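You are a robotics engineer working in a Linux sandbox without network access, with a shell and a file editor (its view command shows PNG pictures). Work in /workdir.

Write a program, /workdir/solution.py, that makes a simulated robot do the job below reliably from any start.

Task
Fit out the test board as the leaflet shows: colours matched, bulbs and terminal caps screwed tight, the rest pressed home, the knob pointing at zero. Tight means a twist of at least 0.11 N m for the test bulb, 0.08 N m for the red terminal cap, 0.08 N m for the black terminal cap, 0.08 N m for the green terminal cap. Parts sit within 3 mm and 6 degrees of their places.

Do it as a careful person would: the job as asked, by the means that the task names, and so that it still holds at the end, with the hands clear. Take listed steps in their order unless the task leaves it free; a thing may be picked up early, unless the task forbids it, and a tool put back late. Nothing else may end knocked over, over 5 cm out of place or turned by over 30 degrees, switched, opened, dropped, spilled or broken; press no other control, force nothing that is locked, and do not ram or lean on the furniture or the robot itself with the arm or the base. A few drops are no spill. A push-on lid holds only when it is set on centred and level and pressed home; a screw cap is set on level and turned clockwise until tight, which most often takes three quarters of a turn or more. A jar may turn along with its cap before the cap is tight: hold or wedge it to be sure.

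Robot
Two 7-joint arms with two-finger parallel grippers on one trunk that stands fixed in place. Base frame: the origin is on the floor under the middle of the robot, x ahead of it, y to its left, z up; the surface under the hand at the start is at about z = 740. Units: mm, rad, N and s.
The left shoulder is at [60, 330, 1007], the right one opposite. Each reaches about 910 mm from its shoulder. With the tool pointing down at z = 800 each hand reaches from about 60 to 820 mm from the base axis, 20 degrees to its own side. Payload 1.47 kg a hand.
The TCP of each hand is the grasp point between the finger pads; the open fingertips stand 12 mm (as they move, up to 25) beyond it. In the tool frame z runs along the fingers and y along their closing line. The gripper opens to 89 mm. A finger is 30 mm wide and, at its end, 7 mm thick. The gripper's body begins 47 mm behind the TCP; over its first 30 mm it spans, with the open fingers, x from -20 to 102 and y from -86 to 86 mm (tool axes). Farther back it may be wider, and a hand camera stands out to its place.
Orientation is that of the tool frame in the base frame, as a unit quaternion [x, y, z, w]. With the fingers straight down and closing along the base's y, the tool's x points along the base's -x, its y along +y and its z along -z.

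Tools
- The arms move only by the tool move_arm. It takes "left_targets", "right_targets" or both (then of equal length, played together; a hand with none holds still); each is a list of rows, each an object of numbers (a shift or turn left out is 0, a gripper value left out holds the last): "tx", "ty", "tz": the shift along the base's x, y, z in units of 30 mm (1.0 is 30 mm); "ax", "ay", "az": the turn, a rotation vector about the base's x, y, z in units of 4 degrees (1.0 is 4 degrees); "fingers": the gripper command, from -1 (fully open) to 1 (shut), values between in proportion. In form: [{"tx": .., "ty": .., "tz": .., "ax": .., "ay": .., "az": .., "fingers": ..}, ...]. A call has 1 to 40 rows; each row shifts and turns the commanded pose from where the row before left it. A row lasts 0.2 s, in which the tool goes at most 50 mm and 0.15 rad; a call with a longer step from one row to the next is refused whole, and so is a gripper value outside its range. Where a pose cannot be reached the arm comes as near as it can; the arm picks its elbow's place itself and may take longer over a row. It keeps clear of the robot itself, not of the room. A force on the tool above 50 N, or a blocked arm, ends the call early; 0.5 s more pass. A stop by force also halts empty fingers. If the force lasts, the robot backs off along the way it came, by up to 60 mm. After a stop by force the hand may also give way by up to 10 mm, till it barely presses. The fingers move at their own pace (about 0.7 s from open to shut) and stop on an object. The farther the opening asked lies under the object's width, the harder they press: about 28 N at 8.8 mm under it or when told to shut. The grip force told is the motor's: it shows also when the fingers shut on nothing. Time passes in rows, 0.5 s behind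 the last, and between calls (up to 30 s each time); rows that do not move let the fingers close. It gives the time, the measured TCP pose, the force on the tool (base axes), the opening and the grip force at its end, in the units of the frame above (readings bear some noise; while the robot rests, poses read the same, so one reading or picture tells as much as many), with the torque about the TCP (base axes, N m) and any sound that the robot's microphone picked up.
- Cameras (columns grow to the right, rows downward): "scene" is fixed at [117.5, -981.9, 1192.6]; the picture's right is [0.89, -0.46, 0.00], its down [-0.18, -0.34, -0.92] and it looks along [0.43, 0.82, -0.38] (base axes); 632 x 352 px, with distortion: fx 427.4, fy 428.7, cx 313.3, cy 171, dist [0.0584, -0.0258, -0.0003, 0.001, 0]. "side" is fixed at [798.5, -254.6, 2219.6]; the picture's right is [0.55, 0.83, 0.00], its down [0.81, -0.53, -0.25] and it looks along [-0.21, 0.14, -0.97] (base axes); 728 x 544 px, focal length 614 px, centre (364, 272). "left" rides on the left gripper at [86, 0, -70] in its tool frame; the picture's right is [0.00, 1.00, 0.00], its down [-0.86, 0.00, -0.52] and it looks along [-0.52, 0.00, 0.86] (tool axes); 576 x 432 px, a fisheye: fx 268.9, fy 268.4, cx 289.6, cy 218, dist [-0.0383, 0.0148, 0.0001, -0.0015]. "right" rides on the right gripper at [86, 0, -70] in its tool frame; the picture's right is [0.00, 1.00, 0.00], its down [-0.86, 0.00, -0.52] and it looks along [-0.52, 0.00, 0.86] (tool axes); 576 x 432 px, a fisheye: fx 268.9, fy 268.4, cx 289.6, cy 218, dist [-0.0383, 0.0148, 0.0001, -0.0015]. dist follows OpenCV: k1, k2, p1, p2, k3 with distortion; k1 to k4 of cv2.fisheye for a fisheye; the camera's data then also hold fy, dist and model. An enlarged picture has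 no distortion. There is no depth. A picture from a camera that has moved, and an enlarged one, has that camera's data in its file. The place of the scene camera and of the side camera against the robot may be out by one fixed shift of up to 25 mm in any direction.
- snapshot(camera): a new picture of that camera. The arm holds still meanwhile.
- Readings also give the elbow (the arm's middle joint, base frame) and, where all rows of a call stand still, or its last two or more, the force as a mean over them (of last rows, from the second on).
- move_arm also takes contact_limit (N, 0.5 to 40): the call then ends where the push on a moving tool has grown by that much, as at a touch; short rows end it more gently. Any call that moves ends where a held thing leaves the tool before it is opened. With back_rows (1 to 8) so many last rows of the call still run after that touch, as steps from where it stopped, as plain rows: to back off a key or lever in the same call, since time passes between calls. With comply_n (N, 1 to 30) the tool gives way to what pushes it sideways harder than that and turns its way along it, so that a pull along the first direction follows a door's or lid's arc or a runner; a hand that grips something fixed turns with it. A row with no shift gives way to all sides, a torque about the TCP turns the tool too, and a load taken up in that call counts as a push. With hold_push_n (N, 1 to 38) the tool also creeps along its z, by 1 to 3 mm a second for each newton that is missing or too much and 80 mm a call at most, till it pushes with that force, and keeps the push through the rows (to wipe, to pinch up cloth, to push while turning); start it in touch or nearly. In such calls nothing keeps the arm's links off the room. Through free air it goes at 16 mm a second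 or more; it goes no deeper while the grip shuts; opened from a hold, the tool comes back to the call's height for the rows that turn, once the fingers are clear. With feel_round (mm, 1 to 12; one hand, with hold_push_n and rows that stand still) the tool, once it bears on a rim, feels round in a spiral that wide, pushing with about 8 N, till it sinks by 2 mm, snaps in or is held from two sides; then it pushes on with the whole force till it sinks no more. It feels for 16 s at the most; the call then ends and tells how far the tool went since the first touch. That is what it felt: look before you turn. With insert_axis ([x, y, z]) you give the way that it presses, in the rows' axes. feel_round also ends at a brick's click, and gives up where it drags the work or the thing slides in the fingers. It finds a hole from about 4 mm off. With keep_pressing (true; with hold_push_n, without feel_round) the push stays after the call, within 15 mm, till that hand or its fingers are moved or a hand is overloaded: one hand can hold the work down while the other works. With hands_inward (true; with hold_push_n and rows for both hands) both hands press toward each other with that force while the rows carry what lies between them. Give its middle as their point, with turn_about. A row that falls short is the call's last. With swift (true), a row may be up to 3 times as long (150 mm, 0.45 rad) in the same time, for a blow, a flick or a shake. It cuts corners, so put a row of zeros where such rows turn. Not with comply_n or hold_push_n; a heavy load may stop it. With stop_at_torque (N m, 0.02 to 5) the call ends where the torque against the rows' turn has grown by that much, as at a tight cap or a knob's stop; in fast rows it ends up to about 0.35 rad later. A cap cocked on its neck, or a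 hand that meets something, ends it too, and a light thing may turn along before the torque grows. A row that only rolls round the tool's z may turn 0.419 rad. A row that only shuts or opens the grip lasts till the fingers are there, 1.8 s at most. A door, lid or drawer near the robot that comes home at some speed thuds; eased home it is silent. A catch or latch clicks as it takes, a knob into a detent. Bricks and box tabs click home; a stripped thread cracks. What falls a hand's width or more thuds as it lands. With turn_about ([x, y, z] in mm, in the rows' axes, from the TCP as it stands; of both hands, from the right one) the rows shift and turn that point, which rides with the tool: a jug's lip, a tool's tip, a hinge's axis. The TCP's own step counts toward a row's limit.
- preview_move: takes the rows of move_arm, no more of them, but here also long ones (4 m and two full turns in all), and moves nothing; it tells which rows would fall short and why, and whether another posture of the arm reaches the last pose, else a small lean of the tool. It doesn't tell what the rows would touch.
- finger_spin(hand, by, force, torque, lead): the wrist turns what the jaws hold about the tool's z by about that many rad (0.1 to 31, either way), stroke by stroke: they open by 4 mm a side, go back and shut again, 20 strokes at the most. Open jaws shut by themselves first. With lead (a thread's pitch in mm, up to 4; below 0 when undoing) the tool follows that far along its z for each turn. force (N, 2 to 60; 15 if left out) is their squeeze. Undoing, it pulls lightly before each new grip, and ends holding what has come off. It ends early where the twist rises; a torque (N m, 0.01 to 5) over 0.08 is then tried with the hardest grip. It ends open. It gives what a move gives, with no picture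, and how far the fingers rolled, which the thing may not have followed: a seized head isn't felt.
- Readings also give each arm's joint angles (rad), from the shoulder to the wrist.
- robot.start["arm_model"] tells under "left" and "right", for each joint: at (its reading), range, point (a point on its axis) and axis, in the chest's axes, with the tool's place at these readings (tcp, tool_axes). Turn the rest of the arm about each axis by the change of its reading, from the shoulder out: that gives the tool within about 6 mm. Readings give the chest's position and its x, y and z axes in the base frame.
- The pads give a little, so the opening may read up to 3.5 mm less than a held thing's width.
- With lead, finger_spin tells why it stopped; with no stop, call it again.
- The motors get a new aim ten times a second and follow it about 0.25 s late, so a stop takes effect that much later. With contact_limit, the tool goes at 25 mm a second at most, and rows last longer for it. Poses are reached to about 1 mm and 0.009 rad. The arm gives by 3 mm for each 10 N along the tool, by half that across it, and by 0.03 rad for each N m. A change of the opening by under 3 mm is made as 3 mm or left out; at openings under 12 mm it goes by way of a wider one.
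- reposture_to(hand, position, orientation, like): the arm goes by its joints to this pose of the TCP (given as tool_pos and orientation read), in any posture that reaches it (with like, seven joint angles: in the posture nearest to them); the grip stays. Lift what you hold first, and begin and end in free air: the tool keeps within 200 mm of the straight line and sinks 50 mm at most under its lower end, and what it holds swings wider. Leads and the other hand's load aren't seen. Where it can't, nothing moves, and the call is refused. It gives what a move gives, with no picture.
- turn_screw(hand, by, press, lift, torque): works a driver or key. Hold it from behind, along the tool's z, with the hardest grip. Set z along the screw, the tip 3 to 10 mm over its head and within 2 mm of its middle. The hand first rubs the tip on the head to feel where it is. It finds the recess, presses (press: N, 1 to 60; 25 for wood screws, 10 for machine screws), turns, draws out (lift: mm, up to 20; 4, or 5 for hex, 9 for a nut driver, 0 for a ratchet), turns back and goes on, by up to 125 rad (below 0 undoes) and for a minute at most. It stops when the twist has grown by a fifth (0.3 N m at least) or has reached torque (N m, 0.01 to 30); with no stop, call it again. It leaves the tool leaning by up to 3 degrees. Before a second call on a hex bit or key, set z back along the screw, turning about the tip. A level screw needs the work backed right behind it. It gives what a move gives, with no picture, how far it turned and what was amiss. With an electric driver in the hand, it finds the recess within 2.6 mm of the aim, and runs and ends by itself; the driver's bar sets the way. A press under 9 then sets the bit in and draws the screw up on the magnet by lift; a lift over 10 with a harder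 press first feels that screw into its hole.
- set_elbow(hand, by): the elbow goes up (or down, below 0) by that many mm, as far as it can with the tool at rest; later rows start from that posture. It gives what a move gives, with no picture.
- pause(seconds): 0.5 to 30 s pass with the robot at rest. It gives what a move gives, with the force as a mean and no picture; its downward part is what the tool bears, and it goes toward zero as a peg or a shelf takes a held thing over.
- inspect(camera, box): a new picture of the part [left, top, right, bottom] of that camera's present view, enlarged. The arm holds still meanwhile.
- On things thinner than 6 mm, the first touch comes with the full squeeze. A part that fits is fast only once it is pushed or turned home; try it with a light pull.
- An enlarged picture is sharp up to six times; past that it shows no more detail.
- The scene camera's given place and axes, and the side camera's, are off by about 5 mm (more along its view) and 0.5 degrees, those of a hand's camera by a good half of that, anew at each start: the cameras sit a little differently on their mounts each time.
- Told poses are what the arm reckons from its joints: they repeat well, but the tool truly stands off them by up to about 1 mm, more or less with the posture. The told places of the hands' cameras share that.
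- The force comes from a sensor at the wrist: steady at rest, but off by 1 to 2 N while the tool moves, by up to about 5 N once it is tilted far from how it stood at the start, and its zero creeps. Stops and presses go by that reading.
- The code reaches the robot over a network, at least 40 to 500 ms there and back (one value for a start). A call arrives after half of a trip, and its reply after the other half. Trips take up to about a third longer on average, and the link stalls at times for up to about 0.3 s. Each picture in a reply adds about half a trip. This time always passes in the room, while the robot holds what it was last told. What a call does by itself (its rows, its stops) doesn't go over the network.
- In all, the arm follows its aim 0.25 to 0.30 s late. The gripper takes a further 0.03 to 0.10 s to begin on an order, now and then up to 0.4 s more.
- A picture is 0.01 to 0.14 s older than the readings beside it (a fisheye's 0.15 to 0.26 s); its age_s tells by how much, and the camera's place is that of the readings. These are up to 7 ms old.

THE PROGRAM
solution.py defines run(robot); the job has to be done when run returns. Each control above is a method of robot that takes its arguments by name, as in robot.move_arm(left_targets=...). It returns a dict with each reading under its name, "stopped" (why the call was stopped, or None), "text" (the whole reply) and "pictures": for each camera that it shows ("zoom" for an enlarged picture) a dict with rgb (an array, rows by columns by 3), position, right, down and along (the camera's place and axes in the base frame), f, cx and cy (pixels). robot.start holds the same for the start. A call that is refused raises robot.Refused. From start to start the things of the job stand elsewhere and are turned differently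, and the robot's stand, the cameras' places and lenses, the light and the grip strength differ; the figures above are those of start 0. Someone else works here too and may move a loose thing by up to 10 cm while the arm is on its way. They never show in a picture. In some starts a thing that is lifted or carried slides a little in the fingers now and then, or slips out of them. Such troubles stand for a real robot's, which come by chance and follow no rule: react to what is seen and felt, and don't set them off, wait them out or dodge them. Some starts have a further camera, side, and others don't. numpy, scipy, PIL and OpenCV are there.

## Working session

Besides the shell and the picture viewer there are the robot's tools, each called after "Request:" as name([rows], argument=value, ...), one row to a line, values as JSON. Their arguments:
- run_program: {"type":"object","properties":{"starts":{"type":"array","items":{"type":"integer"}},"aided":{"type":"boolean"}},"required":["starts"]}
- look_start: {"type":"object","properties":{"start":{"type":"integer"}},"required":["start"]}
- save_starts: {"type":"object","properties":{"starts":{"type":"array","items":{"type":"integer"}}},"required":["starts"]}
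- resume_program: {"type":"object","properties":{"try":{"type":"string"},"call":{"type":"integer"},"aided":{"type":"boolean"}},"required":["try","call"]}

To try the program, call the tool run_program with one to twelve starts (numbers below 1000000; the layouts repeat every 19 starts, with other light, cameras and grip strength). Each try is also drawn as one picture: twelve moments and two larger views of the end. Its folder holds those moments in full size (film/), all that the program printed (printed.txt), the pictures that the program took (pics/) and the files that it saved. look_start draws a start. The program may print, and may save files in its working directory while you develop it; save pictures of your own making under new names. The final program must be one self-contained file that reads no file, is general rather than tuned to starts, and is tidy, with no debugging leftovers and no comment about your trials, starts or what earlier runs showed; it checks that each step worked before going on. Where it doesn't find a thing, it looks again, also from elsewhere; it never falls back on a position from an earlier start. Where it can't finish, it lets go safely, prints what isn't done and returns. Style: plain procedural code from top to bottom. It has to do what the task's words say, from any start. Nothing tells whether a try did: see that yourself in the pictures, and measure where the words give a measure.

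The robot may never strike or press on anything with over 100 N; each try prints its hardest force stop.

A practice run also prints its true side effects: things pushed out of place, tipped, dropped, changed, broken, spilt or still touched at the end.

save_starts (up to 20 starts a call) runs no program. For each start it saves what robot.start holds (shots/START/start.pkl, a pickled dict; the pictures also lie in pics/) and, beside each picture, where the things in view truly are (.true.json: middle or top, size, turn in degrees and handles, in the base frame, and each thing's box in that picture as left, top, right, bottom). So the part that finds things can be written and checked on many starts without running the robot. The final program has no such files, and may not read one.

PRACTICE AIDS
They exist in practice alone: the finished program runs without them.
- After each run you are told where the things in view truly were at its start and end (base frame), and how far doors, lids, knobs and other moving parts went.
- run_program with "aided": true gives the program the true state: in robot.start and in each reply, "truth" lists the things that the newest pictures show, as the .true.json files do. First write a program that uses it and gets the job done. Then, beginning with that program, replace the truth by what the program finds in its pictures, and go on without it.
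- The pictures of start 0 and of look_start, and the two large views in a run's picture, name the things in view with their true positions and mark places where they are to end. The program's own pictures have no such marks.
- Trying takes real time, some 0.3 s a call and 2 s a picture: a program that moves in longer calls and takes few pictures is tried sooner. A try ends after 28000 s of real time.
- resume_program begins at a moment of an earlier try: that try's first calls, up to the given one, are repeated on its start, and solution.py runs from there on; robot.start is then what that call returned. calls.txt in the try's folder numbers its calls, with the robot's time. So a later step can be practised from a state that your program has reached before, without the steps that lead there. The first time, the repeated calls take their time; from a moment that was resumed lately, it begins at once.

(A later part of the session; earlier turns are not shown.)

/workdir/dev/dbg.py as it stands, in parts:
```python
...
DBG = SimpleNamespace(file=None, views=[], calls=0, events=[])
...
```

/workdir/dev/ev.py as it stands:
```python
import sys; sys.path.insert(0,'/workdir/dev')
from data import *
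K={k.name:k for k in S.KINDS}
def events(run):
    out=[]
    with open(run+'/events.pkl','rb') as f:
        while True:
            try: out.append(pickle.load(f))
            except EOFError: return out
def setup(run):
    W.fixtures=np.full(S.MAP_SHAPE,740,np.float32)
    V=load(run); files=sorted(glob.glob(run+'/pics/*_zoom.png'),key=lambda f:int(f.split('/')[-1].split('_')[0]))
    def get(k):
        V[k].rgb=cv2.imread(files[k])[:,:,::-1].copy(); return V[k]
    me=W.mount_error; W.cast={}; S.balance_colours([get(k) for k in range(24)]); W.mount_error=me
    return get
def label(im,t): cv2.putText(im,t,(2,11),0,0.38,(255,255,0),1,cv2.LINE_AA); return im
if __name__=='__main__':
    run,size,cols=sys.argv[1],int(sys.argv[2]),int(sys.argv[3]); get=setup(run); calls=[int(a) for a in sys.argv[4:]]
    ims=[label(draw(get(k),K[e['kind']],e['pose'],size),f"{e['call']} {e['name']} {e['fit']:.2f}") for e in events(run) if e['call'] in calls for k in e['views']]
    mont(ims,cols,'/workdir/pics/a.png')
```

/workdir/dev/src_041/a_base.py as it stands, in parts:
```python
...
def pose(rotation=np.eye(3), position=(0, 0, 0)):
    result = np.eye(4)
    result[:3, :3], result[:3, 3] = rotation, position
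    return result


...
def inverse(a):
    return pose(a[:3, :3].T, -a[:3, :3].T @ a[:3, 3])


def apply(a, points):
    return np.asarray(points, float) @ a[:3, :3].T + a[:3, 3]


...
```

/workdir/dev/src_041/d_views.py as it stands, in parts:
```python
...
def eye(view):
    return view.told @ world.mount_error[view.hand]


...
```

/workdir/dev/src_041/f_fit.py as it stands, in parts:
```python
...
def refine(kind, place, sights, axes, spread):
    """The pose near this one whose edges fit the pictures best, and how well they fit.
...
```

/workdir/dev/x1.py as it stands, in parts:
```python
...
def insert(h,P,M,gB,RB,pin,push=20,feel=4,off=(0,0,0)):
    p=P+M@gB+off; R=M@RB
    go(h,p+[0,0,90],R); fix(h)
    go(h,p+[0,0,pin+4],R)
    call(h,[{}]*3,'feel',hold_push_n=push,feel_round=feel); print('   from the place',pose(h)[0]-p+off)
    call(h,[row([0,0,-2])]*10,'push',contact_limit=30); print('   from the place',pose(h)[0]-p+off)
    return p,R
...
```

View /workdir/pics/a.png

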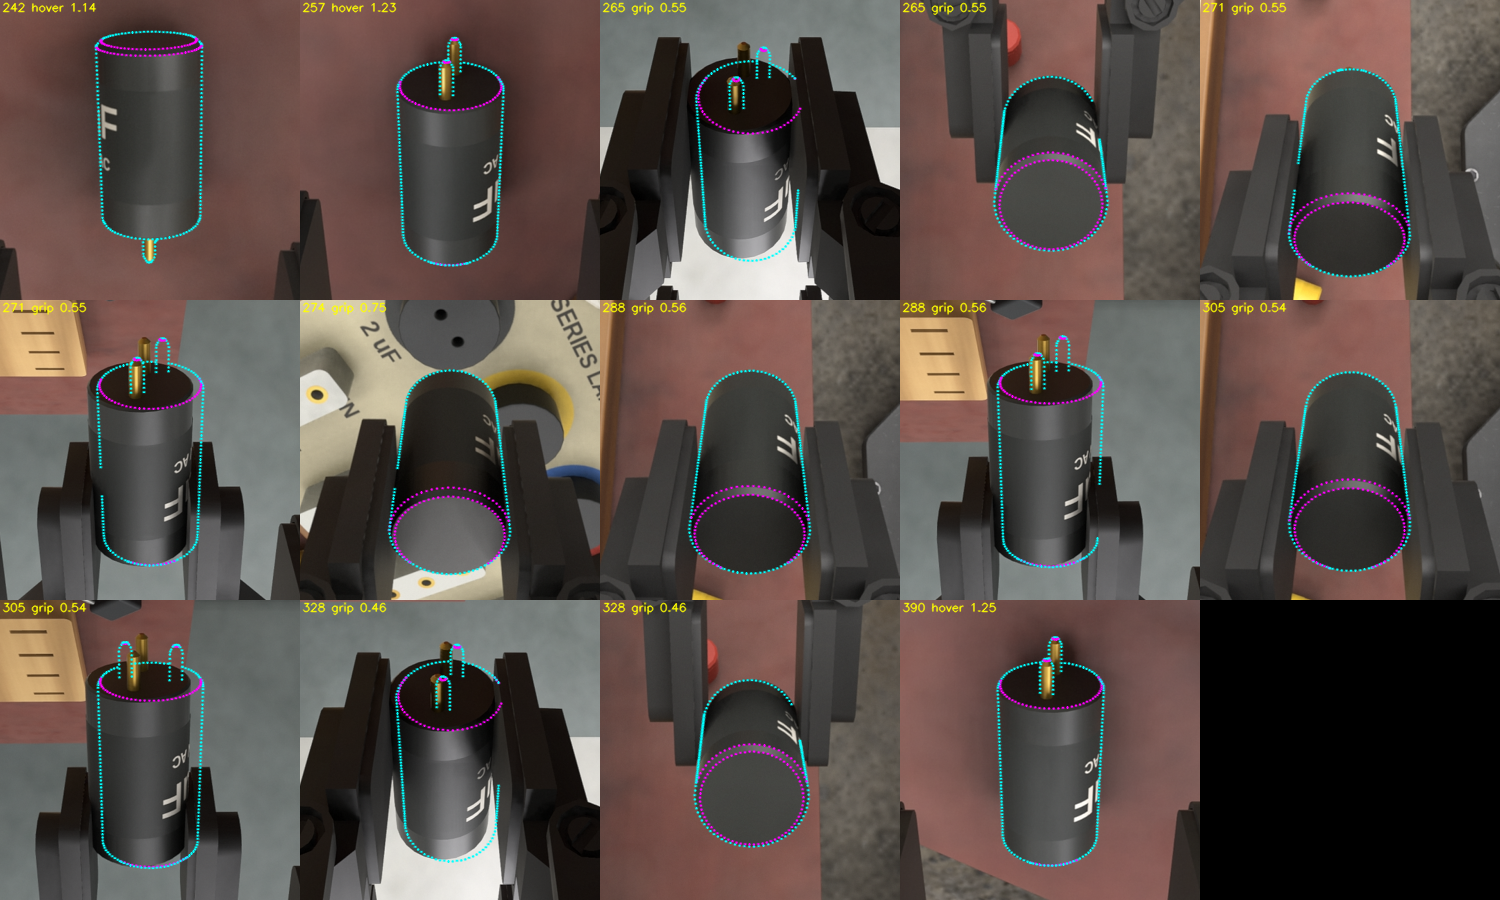

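```bash
cd /workdir && cat dev/src/f_fit.py && sed -n 1,60p dev/src/e_scene.py
```

```text
# ---------------------------------------------------------------- fitting a part's edges to pictures

PROFILE_STEP = 0.2
ROLLS = np.arange(-90, 90, 2)


def hidden(points, camera, body):
    """Which points a convex solid hides from a camera, all in the solid's frame."""
    height = points @ body.planes[:, :3].T + body.planes[:, 3] + 0.05
    rate = (camera - points) @ body.planes[:, :3].T + 1e-9
    crossing = -height / rate
    return np.where(rate < 0, crossing, 0).max(1) < np.where(rate > 0, crossing, 1).min(1)


def in_plain_view(points, view):
    """Which points are surely not hidden by a fixture."""
    rays = points + np.arange(0, 45, 3)[:, None, None] * (unit(eye(view)[:3, 3] - points) - 0.2 * Z)
    return (rays[..., 2] > world.fixtures[cells(rays)] - 2).all(0)


def visible_edges(kind, place, view):
    """The numbers of the edge samples that a view shows, and which of those lie on a solid's outline."""
    edges, camera = kind.edges, eye(view)[:3, 3]
    local = apply(inverse(place), camera)
    front = np.einsum("nfk,nk->nf", edges.faces, local - edges.points) > 0
    rim = front[:, 0] != front[:, 1]
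    crease = front.all(1) & ((edges.faces[:, 0] * edges.faces[:, 1]).sum(1) < 0.75) & (kind.family != "lens")
    chosen = np.flatnonzero(rim | crease)
    chosen = chosen[in_plain_view(apply(place, edges.points[chosen]), view)]
    for number, body in enumerate(kind.solids):
        chosen = chosen[(edges.solid[chosen] == number) | ~hidden(edges.points[chosen], local, body)]
    for hand_pose, width in view.hands.values():
        if np.linalg.norm(hand_pose[:3, 3] - place[:3, 3]) < 200:
            for body in finger_solids(width):
                points = apply(inverse(hand_pose) @ place, edges.points[chosen])
                chosen = chosen[~hidden(points, apply(inverse(hand_pose), camera), body)]
    pixels = project(view, apply(place, edges.points[chosen]))
    chosen = chosen[((pixels > 4) & (pixels < np.array(view.rgb.shape[1::-1]) - 5)).all(1)]
    return chosen, rim[chosen]


def edge_profiles(kind, place, view, axes, reach):
    """For each visible edge sample: how it moves across its edge for small moves about the axes,
    how much the picture looks like that edge at each distance across, and its weight."""
    chosen, rim = visible_edges(kind, place, view)
    count = int(reach / PROFILE_STEP)
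    if len(chosen) < 5:
        return np.zeros((0, 6)), np.zeros((0, 2 * count + 1)), np.zeros(0)
    edges = kind.edges
    points = apply(place, edges.points[chosen])
    pixels = project(view, points)
    scale = view.f / apply(inverse(eye(view)), points)[:, 2:]
    along = project(view, apply(place, edges.points[chosen] + edges.along[chosen])) - pixels
    weight = edges.length[chosen] * np.minimum(np.linalg.norm(along / scale, axis=1), 1)
    along = unit(along)
    across = along[:, ::-1] * [1, -1]
    outward = project(view, apply(place, edges.points[chosen] + edges.faces[chosen].sum(1))) - pixels
    across *= np.where((across * outward).sum(1, keepdims=True) < 0, -1, 1)
    moves = [project(view, apply(axes @ small_move(change) @ inverse(axes), points)) - pixels for change in np.eye(6)]
    slopes = np.einsum("jnk,nk->nj", moves, across / scale)

    blur = max(0.2 * float(np.median(scale)), 0.8)
    smooth = cv2.GaussianBlur(np.float32(view.rgb), (0, 0), blur)
    line = pixels[:, None] + PROFILE_STEP * np.arange(-count, count + 1)[:, None] * (scale * across)[:, None]

    def tone_at(offset):
        where = np.float32(line + offset[:, None])
        return tones(view, cv2.remap(smooth, where, None, cv2.INTER_LINEAR, borderMode=cv2.BORDER_REPLICATE))

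    sharp, skew = (np.linalg.norm((tone_at(blur * way) - tone_at(-blur * way)) * [1.5, 1.5, 1], axis=-1)
                   for way in (across, along))
    crest = sharp / (cv2.dilate(sharp, np.ones((1, 7))) + 1e-6)
    score = crest ** 2 * sharp ** 2 / (sharp ** 2 + 2 * skew ** 2 + 0.07 ** 2)
    tone = tone_at(0 * across)
    step_out = np.r_[np.ones(7), 0, -np.ones(7)][None] / 14
    for number, body in enumerate(kind.solids):
        own = rim & (edges.solid[chosen] == number)
        if own.any():
            score[own] += cv2.filter2D(np.float64(likeness(tone[own], body.colour)), -1, step_out)
        if body.colour != kind.colour:
            weight[own] *= 1.5
    return slopes, score, weight


def refine(kind, place, sights, axes, spread):
    """The pose near this one whose edges fit the pictures best, and how well they fit.

    Each sight is a view and the pose, in that view, of the frame in which place and axes are given.
    The spread tells how far the pose may be off along and about the axes, in mm and degrees.
    """
    random = np.random.default_rng(0)
    spread, total, fit, most = np.array(spread, float), np.zeros(6), 0.0, 0.0
    for share in (1, 0.5, 0.2) if sights else ():
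        reach = min(2.5 * share * (spread[:3].max() + spread[3:].max() / 3), 12) + 2
        slopes, score, weight = (np.concatenate(a) for a in zip(*(
            edge_profiles(kind, base @ place, view, base @ axes, reach) for view, base in sights)))
        if weight.sum() < 15:
            return place, 0.0
        most = max(most, weight.sum())  # a pose gains nothing by hiding its edges
        weight, rows = weight / most, np.arange(len(weight))
        mean, scatter = np.zeros(6), np.diag(spread * share)
        for softness in (0.6, 0.5, 0.4, 0.3, 0.3, 0.2, 0.2, 0.15):
            soft = cv2.GaussianBlur(score, (21, 1), softness * (0.5 + share) / PROFILE_STEP)
            guesses = mean + random.standard_normal((900 if softness == 0.6 else 250, 6)) @ scatter.T
            columns = np.clip((guesses @ slopes.T / PROFILE_STEP + soft.shape[1] / 2).astype(int), 0, soft.shape[1] - 1)
            fits_of_guesses = soft[rows, columns] @ weight
            best = np.argsort(0.008 * (((total + guesses) / spread) ** 2).sum(1) - fits_of_guesses)[:25]
            scatter = np.linalg.cholesky(1.3 * np.cov(guesses[best].T) + np.diag((0.01 * spread) ** 2))
            mean, fit = guesses[best[:12]].mean(0), fits_of_guesses[best[:12]].mean()
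        place, total = axes @ small_move(mean) @ inverse(axes) @ place, total + mean
    return place, float(fit)


def pin_scores(kind, place, view):
    """For each of the ROLLS of a capacitor: how much a view shows thin things just where its pins would be."""
    foot = apply(place, -4 * Z)
    zoom = 4 * apply(inverse(eye(view)), foot)[2] / view.f
    corner = project(view, foot) * zoom - 64
    crop = cv2.warpAffine(view.rgb, np.column_stack([zoom * np.eye(2), -corner]), (128, 128),
                          borderMode=cv2.BORDER_REPLICATE)
    crop = cv2.GaussianBlur(crop, (0, 0), 0.8)
    odd = np.linalg.norm(tones(view, crop) - tones(view, cv2.medianBlur(crop, 35)), axis=-1)
    odd = np.float32(odd / (odd + 0.12))
    behind, scores = apply(inverse(place), eye(view)[:3, 3])[2] > 0, []
    for roll in ROLLS:
        rolled = place @ turn(Z, roll)
        body, *two_pins = (project(view, apply(rolled, s.points)) * zoom - corner - 4 for s in kind.solids)
        mask = paint(paint(np.zeros((120, 120), np.float32), two_pins[0], 1), two_pins[1], 1)
        if behind:
            paint(mask, body, 0)
        pattern = mask - cv2.GaussianBlur(mask, (0, 0), 6)
        scores.append((cv2.matchTemplate(odd, pattern, cv2.TM_CCORR).max() - 0.04 * mask.sum()) / 16)
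    return np.array(scores)


def find_pins(kind, place, views, doubt=np.inf):
    """A capacitor's pose rolled, and turned end for end if need be, so that its pins are where the views show them.

    The doubt tells by about how many degrees its roll may be off, unless the views clearly show more.
    """
    ends = [place, end_for_end(kind, place)]
    scores = np.array([sum((pin_scores(kind, end, view) for view in views), 0 * ROLLS) for end in ends])
    end = (scores.max(1) + [1, 0]).argmax()
    roll = (scores[end] - np.minimum((ROLLS / doubt) ** 2, 3)).argmax()
    log("    pins", scores.max(1), ROLLS[scores[0].argmax()], ROLLS[roll])  #DBG
    return ends[end] @ turn(Z, ROLLS[roll])


def end_for_end(kind, place):
    return place @ shift(kind.top * Z) @ turn(X, 180)


def bore_score(kind, place, view):
    """By how much a view's brightness changes across the edge of a part's bore, less a half of what a bore gives."""
    if unit(apply(inverse(place), eye(view)[:3, 3]))[2] > -0.3:
        return 0.0
    rings = lathe([(0.8, 0), (1.25, 0)]) * (5.6 if kind.family == "lens" else 3.2)
    pixels = np.float32(project(view, apply(place, rings))).reshape(2, -1, 2)
    smooth = cv2.blur(np.float32(view.rgb), (3, 3))
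    rgb = cv2.remap(smooth, pixels, None, cv2.INTER_LINEAR, borderMode=cv2.BORDER_REPLICATE)
    inner, outer = tones(view, rgb)[..., 2]
    return np.percentile(outer - inner if kind.family == "lens" else np.abs(outer - inner), 70) - 0.16


def find_bore(kind, place, views):
    """A small part's pose, turned end for end if the views show its bore at the other end."""
    return max((place, end_for_end(kind, place)), key=lambda end: sum(bore_score(kind, end, view) for view in views))


def aim_pointer(place, view):
    """The knob's pose turned about its axis so that its x follows the thin white line on its top."""
    x, y = np.mgrid[-20:20.1:0.2, -20:20.1:0.2]
    top = np.stack([x, y, np.full(x.shape, KNOB.top)], -1)
    grey = cv2.remap(np.float32(view.rgb.mean(2)), np.float32(project(view, apply(place, top))), None, cv2.INTER_LINEAR)
    thin = cv2.morphologyEx(grey, cv2.MORPH_TOPHAT, np.ones((25, 25))) * (np.hypot(x, y) < 14.5)
    labels = cv2.connectedComponents(np.uint8(thin >= np.percentile(thin[np.hypot(x, y) < 10], 98) / 2))[1]
    line = top[labels == np.bincount(labels[np.hypot(x, y) < 10])[1:].argmax() + 1]
    along = np.linalg.eigh(np.cov(line.T))[1][:, -1]
    return place @ frame(along * np.sign(along @ line.mean(0)), Z)


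# ---------------------------------------------------------------- colours

# Bounds of log(red / green), log(green / blue) and log brightness.
COLOURS = {"table": ((0.2, 0.56), (-0.05, 0.23), (0, 9)),
           "cream": ((-0.06, 0.12), (0.09, 0.3), (4.7, 9)),
           "wood": ((0.06, 0.42), (0.24, 0.7), (0, 9)),
           "black": ((-0.16, 0.19), (-0.16, 0.19), (0, 4.9)),
           "white": ((-0.15, 0.18), (-0.15, 0.18), (4.55, 9)),
           "metal": ((-0.16, 0.2), (-0.16, 0.19), (0, 9)),
           "brass": ((-0.05, 0.55), (0.24, 2), (0, 9)),
           "red": ((0.56, 3), (-0.1, 0.42), (0, 9)),
           "orange": ((0.12, 1.2), (0.4, 3), (0, 9)),
           "yellow": ((-0.15, 0.24), (0.43, 3), (0, 9)),
           "green": ((-3, -0.22), (0.15, 2), (0, 9)),
           "blue": ((-2, -0.1), (-2, -0.12), (0, 9))}
TABLE_TONE = (0.37, 0.09)


def tones(view, rgb):
    red, green, blue = np.moveaxis(np.log(rgb[..., :3] + np.float32(4)), -1, 0)
    cast = world.cast[view.hand]
    return np.stack([red - green - cast[0], green - blue - cast[1], (red + green + blue) / 3], -1)


def likeness(tone, colour):
    """From 1, well within the colour's bounds, to -1, well outside them."""
    low, high = np.float32(COLOURS[colour]).T
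    inside = np.minimum(tone - low, high - tone) / np.float32([0.05, 0.05, 0.15])
    return np.clip(np.minimum(np.minimum(inside[..., 0], inside[..., 1]), inside[..., 2]), -1, 1)


def balance_colours(views):
    """Measures each camera's colour cast on the table top."""
    for hand in HANDS:
        world.cast[hand] = (0.0, 0.0)
        tone = np.vstack([tones(v, v.rgb[::8, ::8]).reshape(-1, 3) for v in views if v.hand == hand])
        world.cast[hand] = (np.median(tone[likeness(tone, "table") > 0, :2], axis=0) - TABLE_TONE).tolist()


def overhead(view, image, corner, shape, step, level):
    """A view's image laid onto a level grid whose rows run along x; NaN where it shows nothing."""
    lens = np.array([[view.f, 0, view.centre[0]], [0, view.f, view.centre[1]], [0, 0, 1]])
    grid = np.array([[0, step, corner[0]], [step, 0, corner[1]], [0, 0, level], [0, 0, 1]])
    return cv2.warpPerspective(np.float32(image), lens @ inverse(eye(view))[:3] @ grid, shape[::-1],
                               flags=cv2.INTER_LINEAR | cv2.WARP_INVERSE_MAP, borderValue=(np.nan,) * 4)


def mosaic(views, images, level, combine=np.add):
    """The views' images over the whole map: their mean, or their least or greatest; -1 where none shows."""
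    total, count = np.zeros(MAP_SHAPE, np.float32), np.zeros(MAP_SHAPE, np.float32)
    for view, image in zip(views, images):
        layer = overhead(view, image, MAP_CORNER, MAP_SHAPE, CELL, level)
        shown = np.isfinite(layer)
        total = np.where(shown, np.where(count > 0, combine(total, layer), layer), total)
        count += shown
    return np.where(count > 0, total / (np.maximum(count, 1) if combine is np.add else 1), -1)
```

```bash
cd /workdir && grep true_up runs/043_start*/log.txt | cut -c1-250 | tail -24; sed -n '/^def true_up/,/^def map_fix/p' dev/src/e_scene.py; cat dev/src/d_views.py; cat dev/data.py; cat /tmp/tb.py
```

```text
runs/043_start314/log.txt:[73 115] true_up 8 136 0.26 [424.4  -55.79 771.46] [ 0.04  3.31 -3.86  2.34 -0.14 -0.05 -0.03  0.33  1.02  9.04  0.06 -0.17  0.01] 1.38
runs/043_start314/log.txt:[73 115] true_up 12 219 0.27 [424.78 -55.76 771.68] [ 0.04  3.15 -3.92  2.13 -0.14 -0.05 -0.03  0.87  0.78 10.1   0.12 -0.24  0.05] 1.45
runs/043_start315/log.txt:[71 101] true_up 11 200 0.26 [574.03  -4.67 771.93] [-0.22  0.2  -1.63 -3.5  -0.22  0.2  -0.07 -0.35  2.79  0.99 -0.26 -0.14  0.09] 1.39
runs/043_start315/log.txt:[71 101] true_up 11 204 0.23 [574.11  -4.65 771.94] [-0.16  0.11 -1.77 -3.66 -0.26  0.24 -0.13 -0.29  2.8   0.99 -0.24 -0.13  0.03] 1.38
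runs/043_start316/log.txt:[72 102] true_up 11 203 0.17 [574.8   45.65 771.41] [ 0.1   1.22  0.5  -1.24 -0.11 -0.09  0.05 -2.13 -2.26  2.45  0.22 -0.17 -0.22] 0.93
runs/043_start316/log.txt:[72 102] true_up 11 204 0.17 [574.8   45.64 771.41] [ 0.09  1.19  0.49 -1.24 -0.11 -0.09  0.06 -2.13 -2.25  2.46  0.22 -0.17 -0.22] 0.94
runs/043_start317/log.txt:[72 102] true_up 11 203 0.20 [ 574.64 -104.32  771.88] [ 0.04  0.47  2.15 -3.51  0.08 -0.07 -0.14 -1.18  0.96  2.21 -0.13  0.05  0.09] 1.34
runs/043_start317/log.txt:[72 102] true_up 12 214 0.17 [ 574.64 -104.32  771.87] [ 0.05  0.52  2.55 -3.65  0.16 -0.08 -0.14 -1.2   0.94  2.19 -0.13  0.06  0.09] 1.33
runs/043_start318/log.txt:[70 100] true_up 12 210 0.23 [524.87 -55.23 771.06] [-0.08  2.16  0.17 -2.8  -0.08  0.23  0.1  -2.44 -0.36  0.69  0.36 -0.3   0.07] 0.83
runs/043_start318/log.txt:[70 100] true_up 12 218 0.16 [524.83 -55.27 771.1 ] [-0.05  1.5  -0.09 -3.42 -0.19  0.39  0.11 -2.39 -0.31  0.65  0.35 -0.29  0.04] 0.73
runs/043_start319/log.txt:[71 121] true_up 11 185 0.44 [574.55  -4.77 771.91] [ 0.05  2.11  2.36  4.48  0.01  0.08 -0.54 -0.32 -0.38 -5.08  0.06  0.19  0.17] 1.09
runs/043_start319/log.txt:[71 121] true_up 11 204 0.14 [574.48  -4.77 771.83] [ 0.02  2.    2.02  5.25 -0.01  0.13 -0.59 -0.45 -0.22 -6.68 -0.04  0.23  0.23] 0.39
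runs/043_start320/log.txt:[70 111] true_up 13 223 0.27 [475.43  -4.62 771.66] [-0.04  1.57  1.9   0.29 -0.22 -0.03  0.42 -1.03 -1.71 -3.49 -0.36  0.16 -0.04] 1.21
runs/043_start320/log.txt:[70 111] true_up 13 228 0.26 [475.46  -4.6  771.69] [-0.03  1.55  1.89  0.25 -0.23 -0.02  0.4  -1.01 -1.8  -3.6  -0.38  0.16 -0.06] 1.17
runs/043_start321/log.txt:[72 126] true_up 12 211 0.15 [524.99  -4.56 771.73] [ 0.04  1.38 -1.13  0.97 -0.1  -0.15  0.29 -0.97 -1.01 -1.23  0.24 -0.04  0.36] 0.39
runs/043_start321/log.txt:[72 126] true_up 12 216 0.15 [524.99  -4.56 771.73] [ 0.04  1.35 -1.14  0.97 -0.1  -0.14  0.29 -0.97 -1.02 -1.23  0.23 -0.04  0.36] 0.38
runs/043_start322/log.txt:[71 111] true_up 12 213 0.32 [624.19  45.36 770.75] [-0.1   0.81 -1.03 -2.44  0.12  0.02 -0.43 -1.14  1.85 -2.44 -0.06 -0.07 -0.18] 1.79
runs/043_start322/log.txt:[71 111] true_up 12 217 0.16 [624.17  45.39 771.16] [-0.14  1.59 -0.53 -3.2   0.18 -0.15 -0.48 -1.02  1.53 -3.31 -0.17 -0.1  -0.19] 1.63
runs/043_start331/log.txt:[71 132] true_up 11 203 0.13 [574.93  45.51 772.04] [ 0.01  0.85  1.82  0.45 -0.07 -0.26  0.14  3.34 -3.82  0.57 -0.1  -0.13 -0.05] 0.28
runs/043_start331/log.txt:[71 132] true_up 11 204 0.13 [574.93  45.51 772.04] [ 0.01  0.86  1.82  0.45 -0.07 -0.27  0.13  3.35 -3.83  0.57 -0.1  -0.13 -0.05] 0.28
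def true_up(views):
    """Fits the board's pose and the cameras' mounting errors to the holes; the arms may stand a little off."""
    rough, values = world.board, np.zeros(16)
    for reach in (10, 4):
        seen = [(view, *find_holes(view, reach)) for view in views]
        seen = [sight for sight in seen if len(sight[1]) >= 8]
        if min(sum(sight[0].hand == hand for sight in seen) for hand in HANDS) < 2:
            return False

        def misfit(values):
            world.board = rough @ small_move(np.r_[values[:3], 0, 0, values[3]])
            world.mount_error = {"left": small_move(values[4:10]), "right": small_move(values[10:16])}
            pixels = [(project(view, apply(world.board, HOLES[numbers]) + off) - spots).ravel() / 0.4
                      for (view, numbers, spots), off in zip(seen, values[16:].reshape(-1, 3))]
            return np.concatenate(pixels + [values[16:] / 0.4, values[2:3] / 0.7,
                                            values[4:16] / np.tile([3, 3, 3, 0.4, 0.4, 0.4], 2)])

        fit = least_squares(misfit, np.r_[values[:16], np.zeros(3 * len(seen))], loss="soft_l1", max_nfev=30)
        values, error = fit.x, np.median(np.abs(misfit(fit.x)))
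        log("true_up", len(seen), sum(len(s[1]) for s in seen), error, world.board[:3, 3], values[3:16], np.abs(values[16:]).max())  #DBG
    world.table = world.board[2, 3] - BOARD_HEIGHT
    return error < 1.5


# ---------------------------------------------------------------- the other fixtures

RACK_HEIGHT = 16.0
LEAFLET_HEIGHT = 275.0
LEAFLET_SLOPE = 2.2


def prism(corners, low, high):
    return np.array([(x, y, z) for x, y in corners for z in (low, high)])


def find_leaflet(views, on_table):
    """The ends of the leaflet's foot: the straight near edge of the large white patch, left end last."""
    white = colour_mosaic(views, "white", world.table, np.maximum) > 0
    bare = colour_mosaic(views, "table", world.table, np.maximum) > 0
    x = MAP_CORNER[0] + CELL * np.arange(MAP_SHAPE[0])[:, None]
    found = patches(opened(white & ~bare & on_table & (x > world.board[0, 3] + 120), 5), 15000)
    if not found:
        return None
    front = np.array([(found[0][found[0][:, 1] == y, 0].min(), y) for y in np.unique(found[0][:, 1])])
    lines = [np.polyfit(*front[[k, k + 40]].T[::-1], 1) for k in range(0, len(front) - 40, 3)]
    on_line = max((np.abs(np.polyval(line, front[:, 1]) - front[:, 0]) < 3 for line in lines), key=np.sum)
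    line = np.polyfit(*front[on_line].T[::-1], 1)
    return np.array([[np.polyval(line, y), y, world.table] for y in front[on_line, 1][[0, -1]]])


def map_fixtures(views):


# ---------------------------------------------------------------- pictures

def camera_pose(picture):
    return frame(picture["right"], picture["along"], picture["position"])


def photo(hand, target, radius):
    """An enlarged picture from a hand's camera of what lies within a radius round a point."""
    lens = world.robot.start["pictures"][hand]
    x, y, z = apply(inverse(tool(hand) @ world.mount[hand] @ world.mount_error[hand]), target)
    off_axis = np.arctan2(np.hypot(x, y), z)
    pixel = [lens["cx"], lens["cy"]] + lens["f"] * off_axis * (1 + lens["dist"][0] * off_axis ** 2) * unit([x, y])
    half = np.clip(lens["f"] * np.arctan2(radius, np.linalg.norm([x, y, z])), 40, 150)
    pixel = np.clip(pixel, half, np.array(lens["rgb"].shape[1::-1]) - half)
    picture = call("inspect", camera=hand, box=[int(v) for v in np.r_[pixel - half, pixel + half]])["pictures"]["zoom"]
    return SimpleNamespace(hand=hand, rgb=picture["rgb"], f=picture["f"], told=camera_pose(picture),
                           centre=np.array([picture["cx"], picture["cy"]]),
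                           hands={h: (tool(h), max(round(opening(h)), 0)) for h in HANDS})


def eye(view):
    return view.told @ world.mount_error[view.hand]


def project(view, points):
    local = apply(inverse(eye(view)), points)
    return view.f * local[..., :2] / np.maximum(local[..., 2:], 1.0) + view.centre


def viewpoint(hand, target, direction, distance, outward, pitch):
    """The tool pose whose camera looks at a target along a direction, pitched off the tool's z."""
    place = frame(outward, direction) @ turn(Y, pitch)
    return shift(target - distance * unit(direction) - apply(place, world.mount[hand][:3, 3])) @ place


def look(target, radius, distance, direction=-Z, hands=HANDS, yaw=0):
    """Moves a camera to look at a point, as nearly along the direction as it can, and takes a picture."""
    choices = []
    for hand, tilt, side, spin, pitch in product(hands, (0, 14, 28, 42), range(0, 360, 45), (0, -50, 50), (14, 26, 2)):
        if tilt or not side:
            along = -Z * np.cos(np.radians(tilt)) + heading(side) * np.sin(np.radians(tilt))
            outward = apply(turn(Z, yaw + spin), target - SHOULDER[hand]) * [1, 1, 0]
            cost = (np.degrees(np.arccos(np.clip(along @ unit(direction), -1, 1))) + abs(spin) / 4 + abs(pitch - 14) / 4
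                    + np.linalg.norm(target - tool(hand)[:3, 3]) / 100)
            choices.append((cost, hand, along, outward, pitch))
    tried = 0
    for _, hand, along, outward, pitch in sorted(choices, key=lambda choice: choice[0]):
        place = viewpoint(hand, target, along, distance, outward, pitch)
        q = posture(hand, place)
        if q is not None and fits(hand, place, q, outline(hand, OPEN), ROOMY) and tried < 4:
            tried += 1
            with suppress(Setback):
                travel(hand, place, OPEN)
                return photo(hand, target, radius)
            log("look failed", target)  #DBG
    return None


def survey():
    """Pictures of the whole table from above, each place from two sides; each survey from other spots."""
    views, aside = [], 45 * heading(135 * world.surveys) * bool(world.surveys)
    world.surveys += 1
    for hand in HANDS:
        rest(OTHER[hand])
        for column, y in enumerate((80, 240, 400, 560)):
            for x in (320, 550, 780)[::1 if column % 2 == 0 else -1]:
                views.append(look(aside + [x, SIDE[hand] * y, world.table], 180, 370, hands=[hand]))
    return [view for view in views if view is not None]


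def begin(robot):
    """What is known before anything has been looked at: whatever stands far off may be tall."""
    world.robot, world.readings, world.sounds = robot, robot.start, []
    world.steps, world.parts, world.held = list(STEPS), [], dict.fromkeys(HANDS)
    world.to_look_at, world.failed_grasps, world.not_done = [], [], []
    world.surveys, world.survey_due = 0, False
    world.mount = {h: inverse(tool(h)) @ camera_pose(robot.start["pictures"][h]) for h in HANDS}
    world.mount_error = {h: np.eye(4) for h in HANDS}
    world.cast = dict.fromkeys(HANDS, (0.0, 0.0))
    world.table = 740.0
    x = MAP_CORNER[0] + CELL * np.arange(MAP_SHAPE[0])
    profile = np.interp(x, [560, 720, 860, 862], [100, 280, 280, 900])
    world.fixtures = np.tile(world.table + profile[:, None], (1, MAP_SHAPE[1])).astype(np.float32)
    redraw()
import sys,pickle,glob,json,cv2,numpy as np
sys.path.insert(0,'/workdir'); sys.path.insert(0,'/workdir/dev')
import solution as S
from mont import mont
W=S.world
def load(run):
    d=pickle.load(open(run+'/views.pkl','rb')); W.mount=d['mount']; W.mount_error={h:m.copy() for h,m in d['mount_error'].items()}; W.table=740.
    for k,v in enumerate(d['views']): v.number=k
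    return d['views']
def pix(run,v):
    v.rgb=cv2.imread(sorted(glob.glob(run+'/pics/*_zoom.png'),key=lambda f:int(f.split('/')[-1].split('_')[0]))[v.number])[:,:,::-1].copy(); return v
def views(run): return [pix(run,v) for v in load(run)]
def truth(n):
    best=[]
    for f in glob.glob(f'/workdir/shots/{n%19}/pics/*.true.json'):
        for o in json.load(open(f))['things']:
            if not any(o['name']==b['name'] and o['centre']==b['centre'] for b in best): best.append(o)
    return best
def draw(v,kind,place,size=200,pad=1.25):
    c=S.apply(place,kind.middle); u=S.project(v,c); r=kind.radius*pad*v.f/S.apply(S.inverse(S.eye(v)),c)[2]; k=size/(2*r)
    im=cv2.warpAffine(v.rgb,np.array([[k,0,size/2-k*u[0]],[0,k,size/2-k*u[1]]]),(size,size),flags=cv2.INTER_CUBIC)
    ch,rim=S.visible_edges(kind,place,v)
    for p,b in zip((S.project(v,S.apply(place,kind.edges.points[ch]))-u)*k+size/2,rim): cv2.circle(im,(int(p[0]*8),int(p[1]*8)),5,(0,255,255) if b else (255,0,255),-1,cv2.LINE_AA,3)
    return im
def scene(run):
    V=views(run); W.cast={}; W.parts=[]; W.held=dict.fromkeys(S.HANDS); W.mount_error={h:np.eye(4) for h in S.HANDS}
    S.balance_colours(V[:24]); S.find_board(V[:24]); ok=S.true_up(V[:32]); S.map_fixtures(V[:24]); return V
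def compare(parts,n):
    out=[]
    for o in truth(n):
        name={'test bulb':'bulb','fuse carrier':'fuse','shorting link':'link','regulator knob':'knob'}.get(o['name'],o['name'])
        d=[S.middle(p)-o['centre'] for p in parts if p.kind.name==name]
        d=min(d,key=np.linalg.norm) if d else np.ones(3)*99
        out.append((name,d))
    return out
import sys; sys.path.insert(0,'/workdir/dev')
from ev import *
import io
S.event=lambda *a,**k:None; S.DBG.file=io.StringIO(); S.check_held=lambda h:None; n=0
for run in sorted(glob.glob('runs/031_*')+glob.glob('runs/034_*')+glob.glob('runs/040_*')+glob.glob('runs/025_*')):
    try: get=setup(run)
    except Exception as e: continue
    for e in events(run):
        if e['name']=='grip' and e['kind']=='bulb':
            L=[get(k) for k in e['views']]; h=L[0].hand; place,w=L[0].hands[h]
            if not 40<w<50: continue
            part=S.SimpleNamespace(kind=S.BULB,grip={h:S.inverse(place)@e['before']},width=w,use='axial',pose=None); W.held={h:part}
            S.tool=lambda hh:place; S.photo=lambda hh,*a:[v for v in L if v.hand==hh][0]
            try: S.check_grip(h,[v.hand for v in L])
            except S.Setback as x: print(run,e['call'],x)
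            d=(part.grip[h]-S.inverse(place)@e['before'])[:3,3]; old=(S.inverse(place)@e['pose']-S.inverse(place)@e['before'])[:3,3]; n+=1
            if abs(d[1])>1 or np.linalg.norm(d-old)>2.2: print(run,e['call'],len(L),'new',d,'old',old)
print(n)
```

```bash
cd /workdir && ls runs | sed 's/_start.*//' | uniq -c | tr '\n' ' ' && cat > /tmp/dy.py <<'E'
import sys; sys.path.insert(0,'/workdir/dev')
from ev import *
import io
S.event=lambda *a,**k:None; S.DBG.file=io.StringIO()
for run in sorted(sum((glob.glob(f'runs/{r}_*') for r in sys.argv[1:]),[])):
    try: get=setup(run)
    except Exception as e: continue
    R={}
    for e in events(run):
        if e['name']=='grip' and len(e['views'])==2 and 'capacitor' in e['kind'] and 'black' not in e['kind']:
            L=[get(k) for k in e['views']]; h=L[0].hand; place,w=L[0].hands[h]; kind=K[e['kind']]
            axes=S.pose(place[:3,:3],S.apply(e['pose'],kind.middle))
            for i,v in enumerate(L):
                P,f=S.refine(kind,e['pose'],[(v,np.eye(4))],axes,(0.7,3,0.7,0.5,0.5,0.5))
                R.setdefault(h[0]+'held,'+v.hand[0]+'cam',[]).append(S.apply(S.inverse(place)@P,kind.middle)[1])
    print(run[5:],' '.join(f'{k}:{np.median(v):5.1f}±{np.std(v):.1f}' for k,v in sorted(R.items())),flush=True)
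E
export OMP_NUM_THREADS=1; (python3 /tmp/dy.py 043 040 > /tmp/a.txt & python3 /tmp/dy.py 034 031 > /tmp/b.txt; wait); cat /tmp/a.txt /tmp/b.txt
```

```text
      1 002       1 003       1 004       1 005       3 006       1 007       1 008       1 009       1 010       3 011      10 012      11 013       3 014       3 015       8 016       1 017       1 018       1 019       1 020       1 021       6 022       6 023       5 024       6 025       1 026       1 027       1 028       1 029       1 030       8 031       4 032       4 033       8 034       4 035       4 036       1 037       1 038       4 039       4 040      10 041       1 042      10 043 040_start204 lheld,lcam:  0.4±0.2 lheld,rcam:  0.9±0.4 rheld,lcam: -0.3±0.4 rheld,rcam:  0.3±0.3
040_start223 lheld,lcam:  0.2±0.1 lheld,rcam:  0.8±0.4 rheld,lcam:  0.3±0.5 rheld,rcam:  0.4±0.1
040_start242 lheld,lcam:  0.2±0.1 lheld,rcam:  0.5±0.1 rheld,lcam: -0.1±0.3 rheld,rcam:  0.2±0.0
040_start261 lheld,lcam:  0.1±0.1 lheld,rcam: -0.2±0.3 rheld,lcam: -0.3±0.4 rheld,rcam:  0.1±0.1
043_start314 lheld,lcam: -0.3±0.1 lheld,rcam:  0.2±0.1 rheld,lcam:  0.0±0.2 rheld,rcam:  0.4±0.2
043_start315 lheld,lcam: -0.2±0.1 lheld,rcam:  0.0±0.1 rheld,lcam: -0.2±0.1 rheld,rcam: -0.1±0.1
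043_start316 lheld,lcam: -0.2±0.1 lheld,rcam:  0.5±0.4 rheld,lcam: -0.4±0.2 rheld,rcam:  0.4±0.2
043_start317 lheld,lcam:  0.4±0.3 lheld,rcam:  0.0±0.3 rheld,lcam:  0.2±0.2 rheld,rcam: -0.2±0.3
043_start318 lheld,lcam:  0.3±0.2 lheld,rcam: -0.1±0.1 rheld,lcam: -0.1±0.1 rheld,rcam: -0.0±0.1
043_start319 lheld,lcam:  0.2±0.1 lheld,rcam: -0.1±0.2 rheld,lcam: -0.4±0.7 rheld,rcam: -0.3±0.2
043_start320 lheld,lcam:  0.7±0.2 lheld,rcam: -1.0±0.9 rheld,lcam:  1.1±0.8 rheld,rcam:  0.0±0.4
043_start321 lheld,lcam: -0.1±0.2 lheld,rcam:  0.1±0.1 rheld,lcam: -0.0±0.3 rheld,rcam: -0.1±0.3
043_start322 lheld,lcam: -0.3±0.2 lheld,rcam: -2.4±1.3 rheld,lcam:  1.4±1.6 rheld,rcam: -1.0±0.1
043_start331 lheld,lcam:  0.0±0.2 lheld,rcam:  0.0±0.3 rheld,lcam:  0.0±0.2 rheld,rcam: -0.1±0.2
031_start61 lheld,lcam:  0.1±0.1 lheld,rcam:  0.1±0.3 rheld,lcam:  0.1±0.1 rheld,rcam:  0.0±0.1
031_start63 lheld,lcam:  0.0±0.1 lheld,rcam: -0.0±0.0 rheld,lcam: -0.0±0.2 rheld,rcam:  0.2±0.2
031_start64 lheld,lcam:  0.1±0.3 lheld,rcam:  0.8±0.4 rheld,lcam: -0.2±0.6 rheld,rcam:  0.6±0.0
031_start65 lheld,lcam:  0.4±0.2 lheld,rcam:  1.9±0.2 rheld,lcam: -1.5±0.2 rheld,rcam:  0.4±0.1
031_start66 lheld,lcam: -0.1±0.1 lheld,rcam:  0.4±0.1 rheld,lcam:  0.4±0.5 rheld,rcam:  0.6±0.1
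031_start67 lheld,lcam:  0.2±0.1 lheld,rcam: -1.0±0.9 rheld,lcam:  1.1±1.0 rheld,rcam: -0.0±0.1
031_start68 lheld,lcam:  0.2±0.1 lheld,rcam:  0.1±0.1 rheld,lcam:  0.2±0.2 rheld,rcam:  0.1±0.1
031_start90 lheld,lcam:  0.5±0.2 lheld,rcam:  1.0±0.6 rheld,lcam: -0.3±0.5 rheld,rcam:  0.5±0.1
034_start109 lheld,lcam:  0.6±0.1 lheld,rcam:  0.5±0.4 rheld,lcam:  0.3±0.1 rheld,rcam:  0.7±0.2
034_start69 lheld,lcam:  0.4±0.1 lheld,rcam:  0.5±0.5 rheld,lcam:  0.0±0.3 rheld,rcam:  0.2±0.2
034_start70 lheld,lcam:  0.1±0.1 lheld,rcam:  0.8±0.2 rheld,lcam: -0.6±0.2 rheld,rcam:  0.3±0.2
034_start72 lheld,lcam:  0.3±0.2 lheld,rcam:  0.8±0.4 rheld,lcam:  0.1±0.3 rheld,rcam:  0.5±0.1
034_start73 lheld,lcam:  0.5±0.1 lheld,rcam: -0.6±0.6 rheld,lcam:  0.9±0.5 rheld,rcam: -0.0±0.0
034_start74 lheld,lcam: -0.2±0.1 lheld,rcam:  0.4±0.3 rheld,lcam: -0.2±0.2 rheld,rcam:  0.2±0.2
034_start75 lheld,lcam:  0.4±0.1 lheld,rcam:  1.0±0.1 rheld,lcam:  0.0±0.0 rheld,rcam:  0.7±0.3
034_start77 lheld,lcam: -0.1±0.2 lheld,rcam:  0.3±0.1 rheld,lcam: -0.3±0.1 rheld,rcam: -0.1±0.1
```

```bash
cd /workdir && cat > /tmp/dy2.py <<'E'
import sys; sys.path.insert(0,'/workdir/dev')
from ev import *
import io
S.event=lambda *a,**k:None; S.DBG.file=io.StringIO()
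for run in sorted(sum((glob.glob(f'runs/{r}') for r in sys.argv[1:]),[])):
    try: get=setup(run)
    except Exception as e: continue
    out=[]
    for e in events(run):
        if e['name']=='grip' and len(e['views'])==2:
            L=[get(k) for k in e['views']]; h=L[0].hand; place,w=L[0].hands[h]; kind=K[e['kind']]
            axes=S.pose(place[:3,:3],S.apply(e['before'],kind.middle)); d=[]
            for i,v in enumerate(L):
                P,f=S.refine(kind,e['before'],[(v,np.eye(4))],axes,(2,1.5,2,0.7,3,0.7))
                d.append(S.apply(S.inverse(place)@P,kind.middle)[1]*np.sign(place[0,1]))
            out.append(f"{e['kind'][:3]}{e['kind'][-2:]}{h[0]}:{(d[1]-d[0])*(1 if h=='left' else -1):.1f}")
    print(run[5:],' '.join(out),flush=True)
E
export OMP_NUM_THREADS=1; (python3 /tmp/dy2.py 043_start322 043_start320 043_start314 043_start315 > /tmp/a.txt & python3 /tmp/dy2.py 031_start65 031_start67 043_start318 043_start319 > /tmp/b.txt; wait); cat /tmp/a.txt /tmp/b.txt
```

```text
043_start314 fusser:-0.7 fussel:-0.9 fusser:-0.8 fussel:-0.3 bullbl:0.1 bullbr:0.5 blaorr:-0.6 blaorl:-0.7 yelorl:0.5 yelorr:-0.0 bluorl:0.2 bluorr:0.4 redorr:-0.5 redorl:-0.7 linnkr:-0.8 linnkl:-0.5 linnkl:0.5 linnkr:0.2 linnkr:-0.8 linnkl:-0.2 linnkl:0.2 linnkr:0.4
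043_start315 fussel:-0.1 fusser:0.1 fussel:-0.1 fusser:-0.3 bullbr:0.3 bullbl:-0.0 bullbr:0.5 bullbl:-0.1 blaorl:0.3 blaorr:0.1 yelorl:0.2 yelorr:0.4 bluorl:0.5 bluorr:0.1 redorl:-0.0 redorr:-0.0 linnkr:-0.4 linnkl:-0.4 linnkr:-0.2 linnkl:-0.8 linnkr:0.1 linnkl:-0.4 linnkr:0.1 linnkl:-0.3
043_start320 fusser:-1.2 fussel:-0.1 fussel:-1.6 fusser:-2.0 bullbl:-2.0 bullbr:-1.8 bullbr:0.6 bullbl:-0.5 blaorl:-1.6 blaorr:-1.5 yelorr:-0.6 yelorl:0.0 bluorl:-1.6 bluorr:-1.3 redorl:-1.8 redorr:-1.8 linnkl:-1.6 linnkr:-1.9 linnkr:-0.2 linnkl:-0.2 linnkl:-1.6 linnkr:-0.1 linnkl:0.1 linnkl:-1.2 linnkr:-1.2 linnkr:-0.4 linnkl:-0.5
043_start322 fussel:0.4 fusser:0.6 fussel:0.4 fusser:0.5 blaorr:2.8 blaorl:2.5 blaorl:2.4 blaorl:2.9 blaorl:2.9 blaorr:2.3 blaorr:2.6 blaorl:2.6 blaorl:2.7 blaorl:2.5 blaorr:2.6 blaorr:2.4 blaorr:2.3 blaorr:2.9 blaorl:2.4 blaorl:2.6 blaorl:2.8 blaorl:2.7 blaorr:2.7 yelorr:2.4 yelorl:2.5 bluorr:2.6 bluorl:2.4 redorl:0.8 redorr:1.0 linnkr:2.8 linnkl:2.5 linnkr:2.8 linnkl:2.5 linnkr:2.5 linnkl:2.5 linnkl:0.6 linnkr:1.1
031_start65 fussel:1.6 fusser:1.9 fussel:2.0 fusser:2.0 bullbr:0.1 bullbl:1.1 bullbr:0.3 bullbl:1.1 blaorr:1.2 blaorl:1.4 yelorl:1.7 yelorr:2.0 bluorl:1.9 bluorr:1.9 redorl:1.5 redorr:1.9 linnkr:1.4 linnkl:1.2 linnkr:1.4 linnkl:1.2 linnkr:1.3 linnkl:1.2 linnkl:1.4 linnkr:1.6
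031_start67 fusser:-1.4 fussel:-1.2 fusser:-1.1 fussel:-0.4 bullbl:-1.5 bullbr:-1.4 blaorr:-1.0 blaorl:-1.4 yelorl:-1.2 yelorr:-1.3 yelorr:-1.2 bluorl:-1.1 bluorr:-1.1 redorr:-1.4 redorl:-1.0 linnkr:-1.1 linnkl:-0.8 linnkl:-1.3 linnkr:-1.2 linnkr:-1.3 linnkl:-1.0 linnkr:-1.0 linnkl:-0.9
043_start318 blaorl:0.3 blaorr:0.2 fussel:0.3 fusser:0.3 fussel:0.6 fusser:-0.3 bullbl:0.5 bullbr:0.6 bullbl:0.6 bullbl:-0.2 bullbr:0.2 blaorr:0.6 blaorl:0.6 yelorl:0.1 yelorr:0.4 bluorr:-0.2 bluorl:0.5 redorr:0.2 redorl:0.6 linnkr:0.5 linnkl:-0.0 linnkl:1.0 linnkr:0.6 linnkl:0.4 linnkr:0.5 linnkr:0.8 linnkl:0.6
043_start319 fussel:-0.6 fusser:-0.1 fussel:0.0 fusser:0.2 bullbr:0.6 bullbl:0.6 bullbr:0.4 bullbl:0.5 blaorr:1.0 blaorl:0.3 yelorl:-0.0 yelorr:0.4 bluorl:0.1 bluorr:0.1 redorr:0.6 redorl:0.6 linnkl:-0.3 linnkr:0.3 linnkr:0.7 linnkl:1.0 linnkl:-0.4 linnkr:0.2 linnkl:-0.0 linnkr:0.2
```

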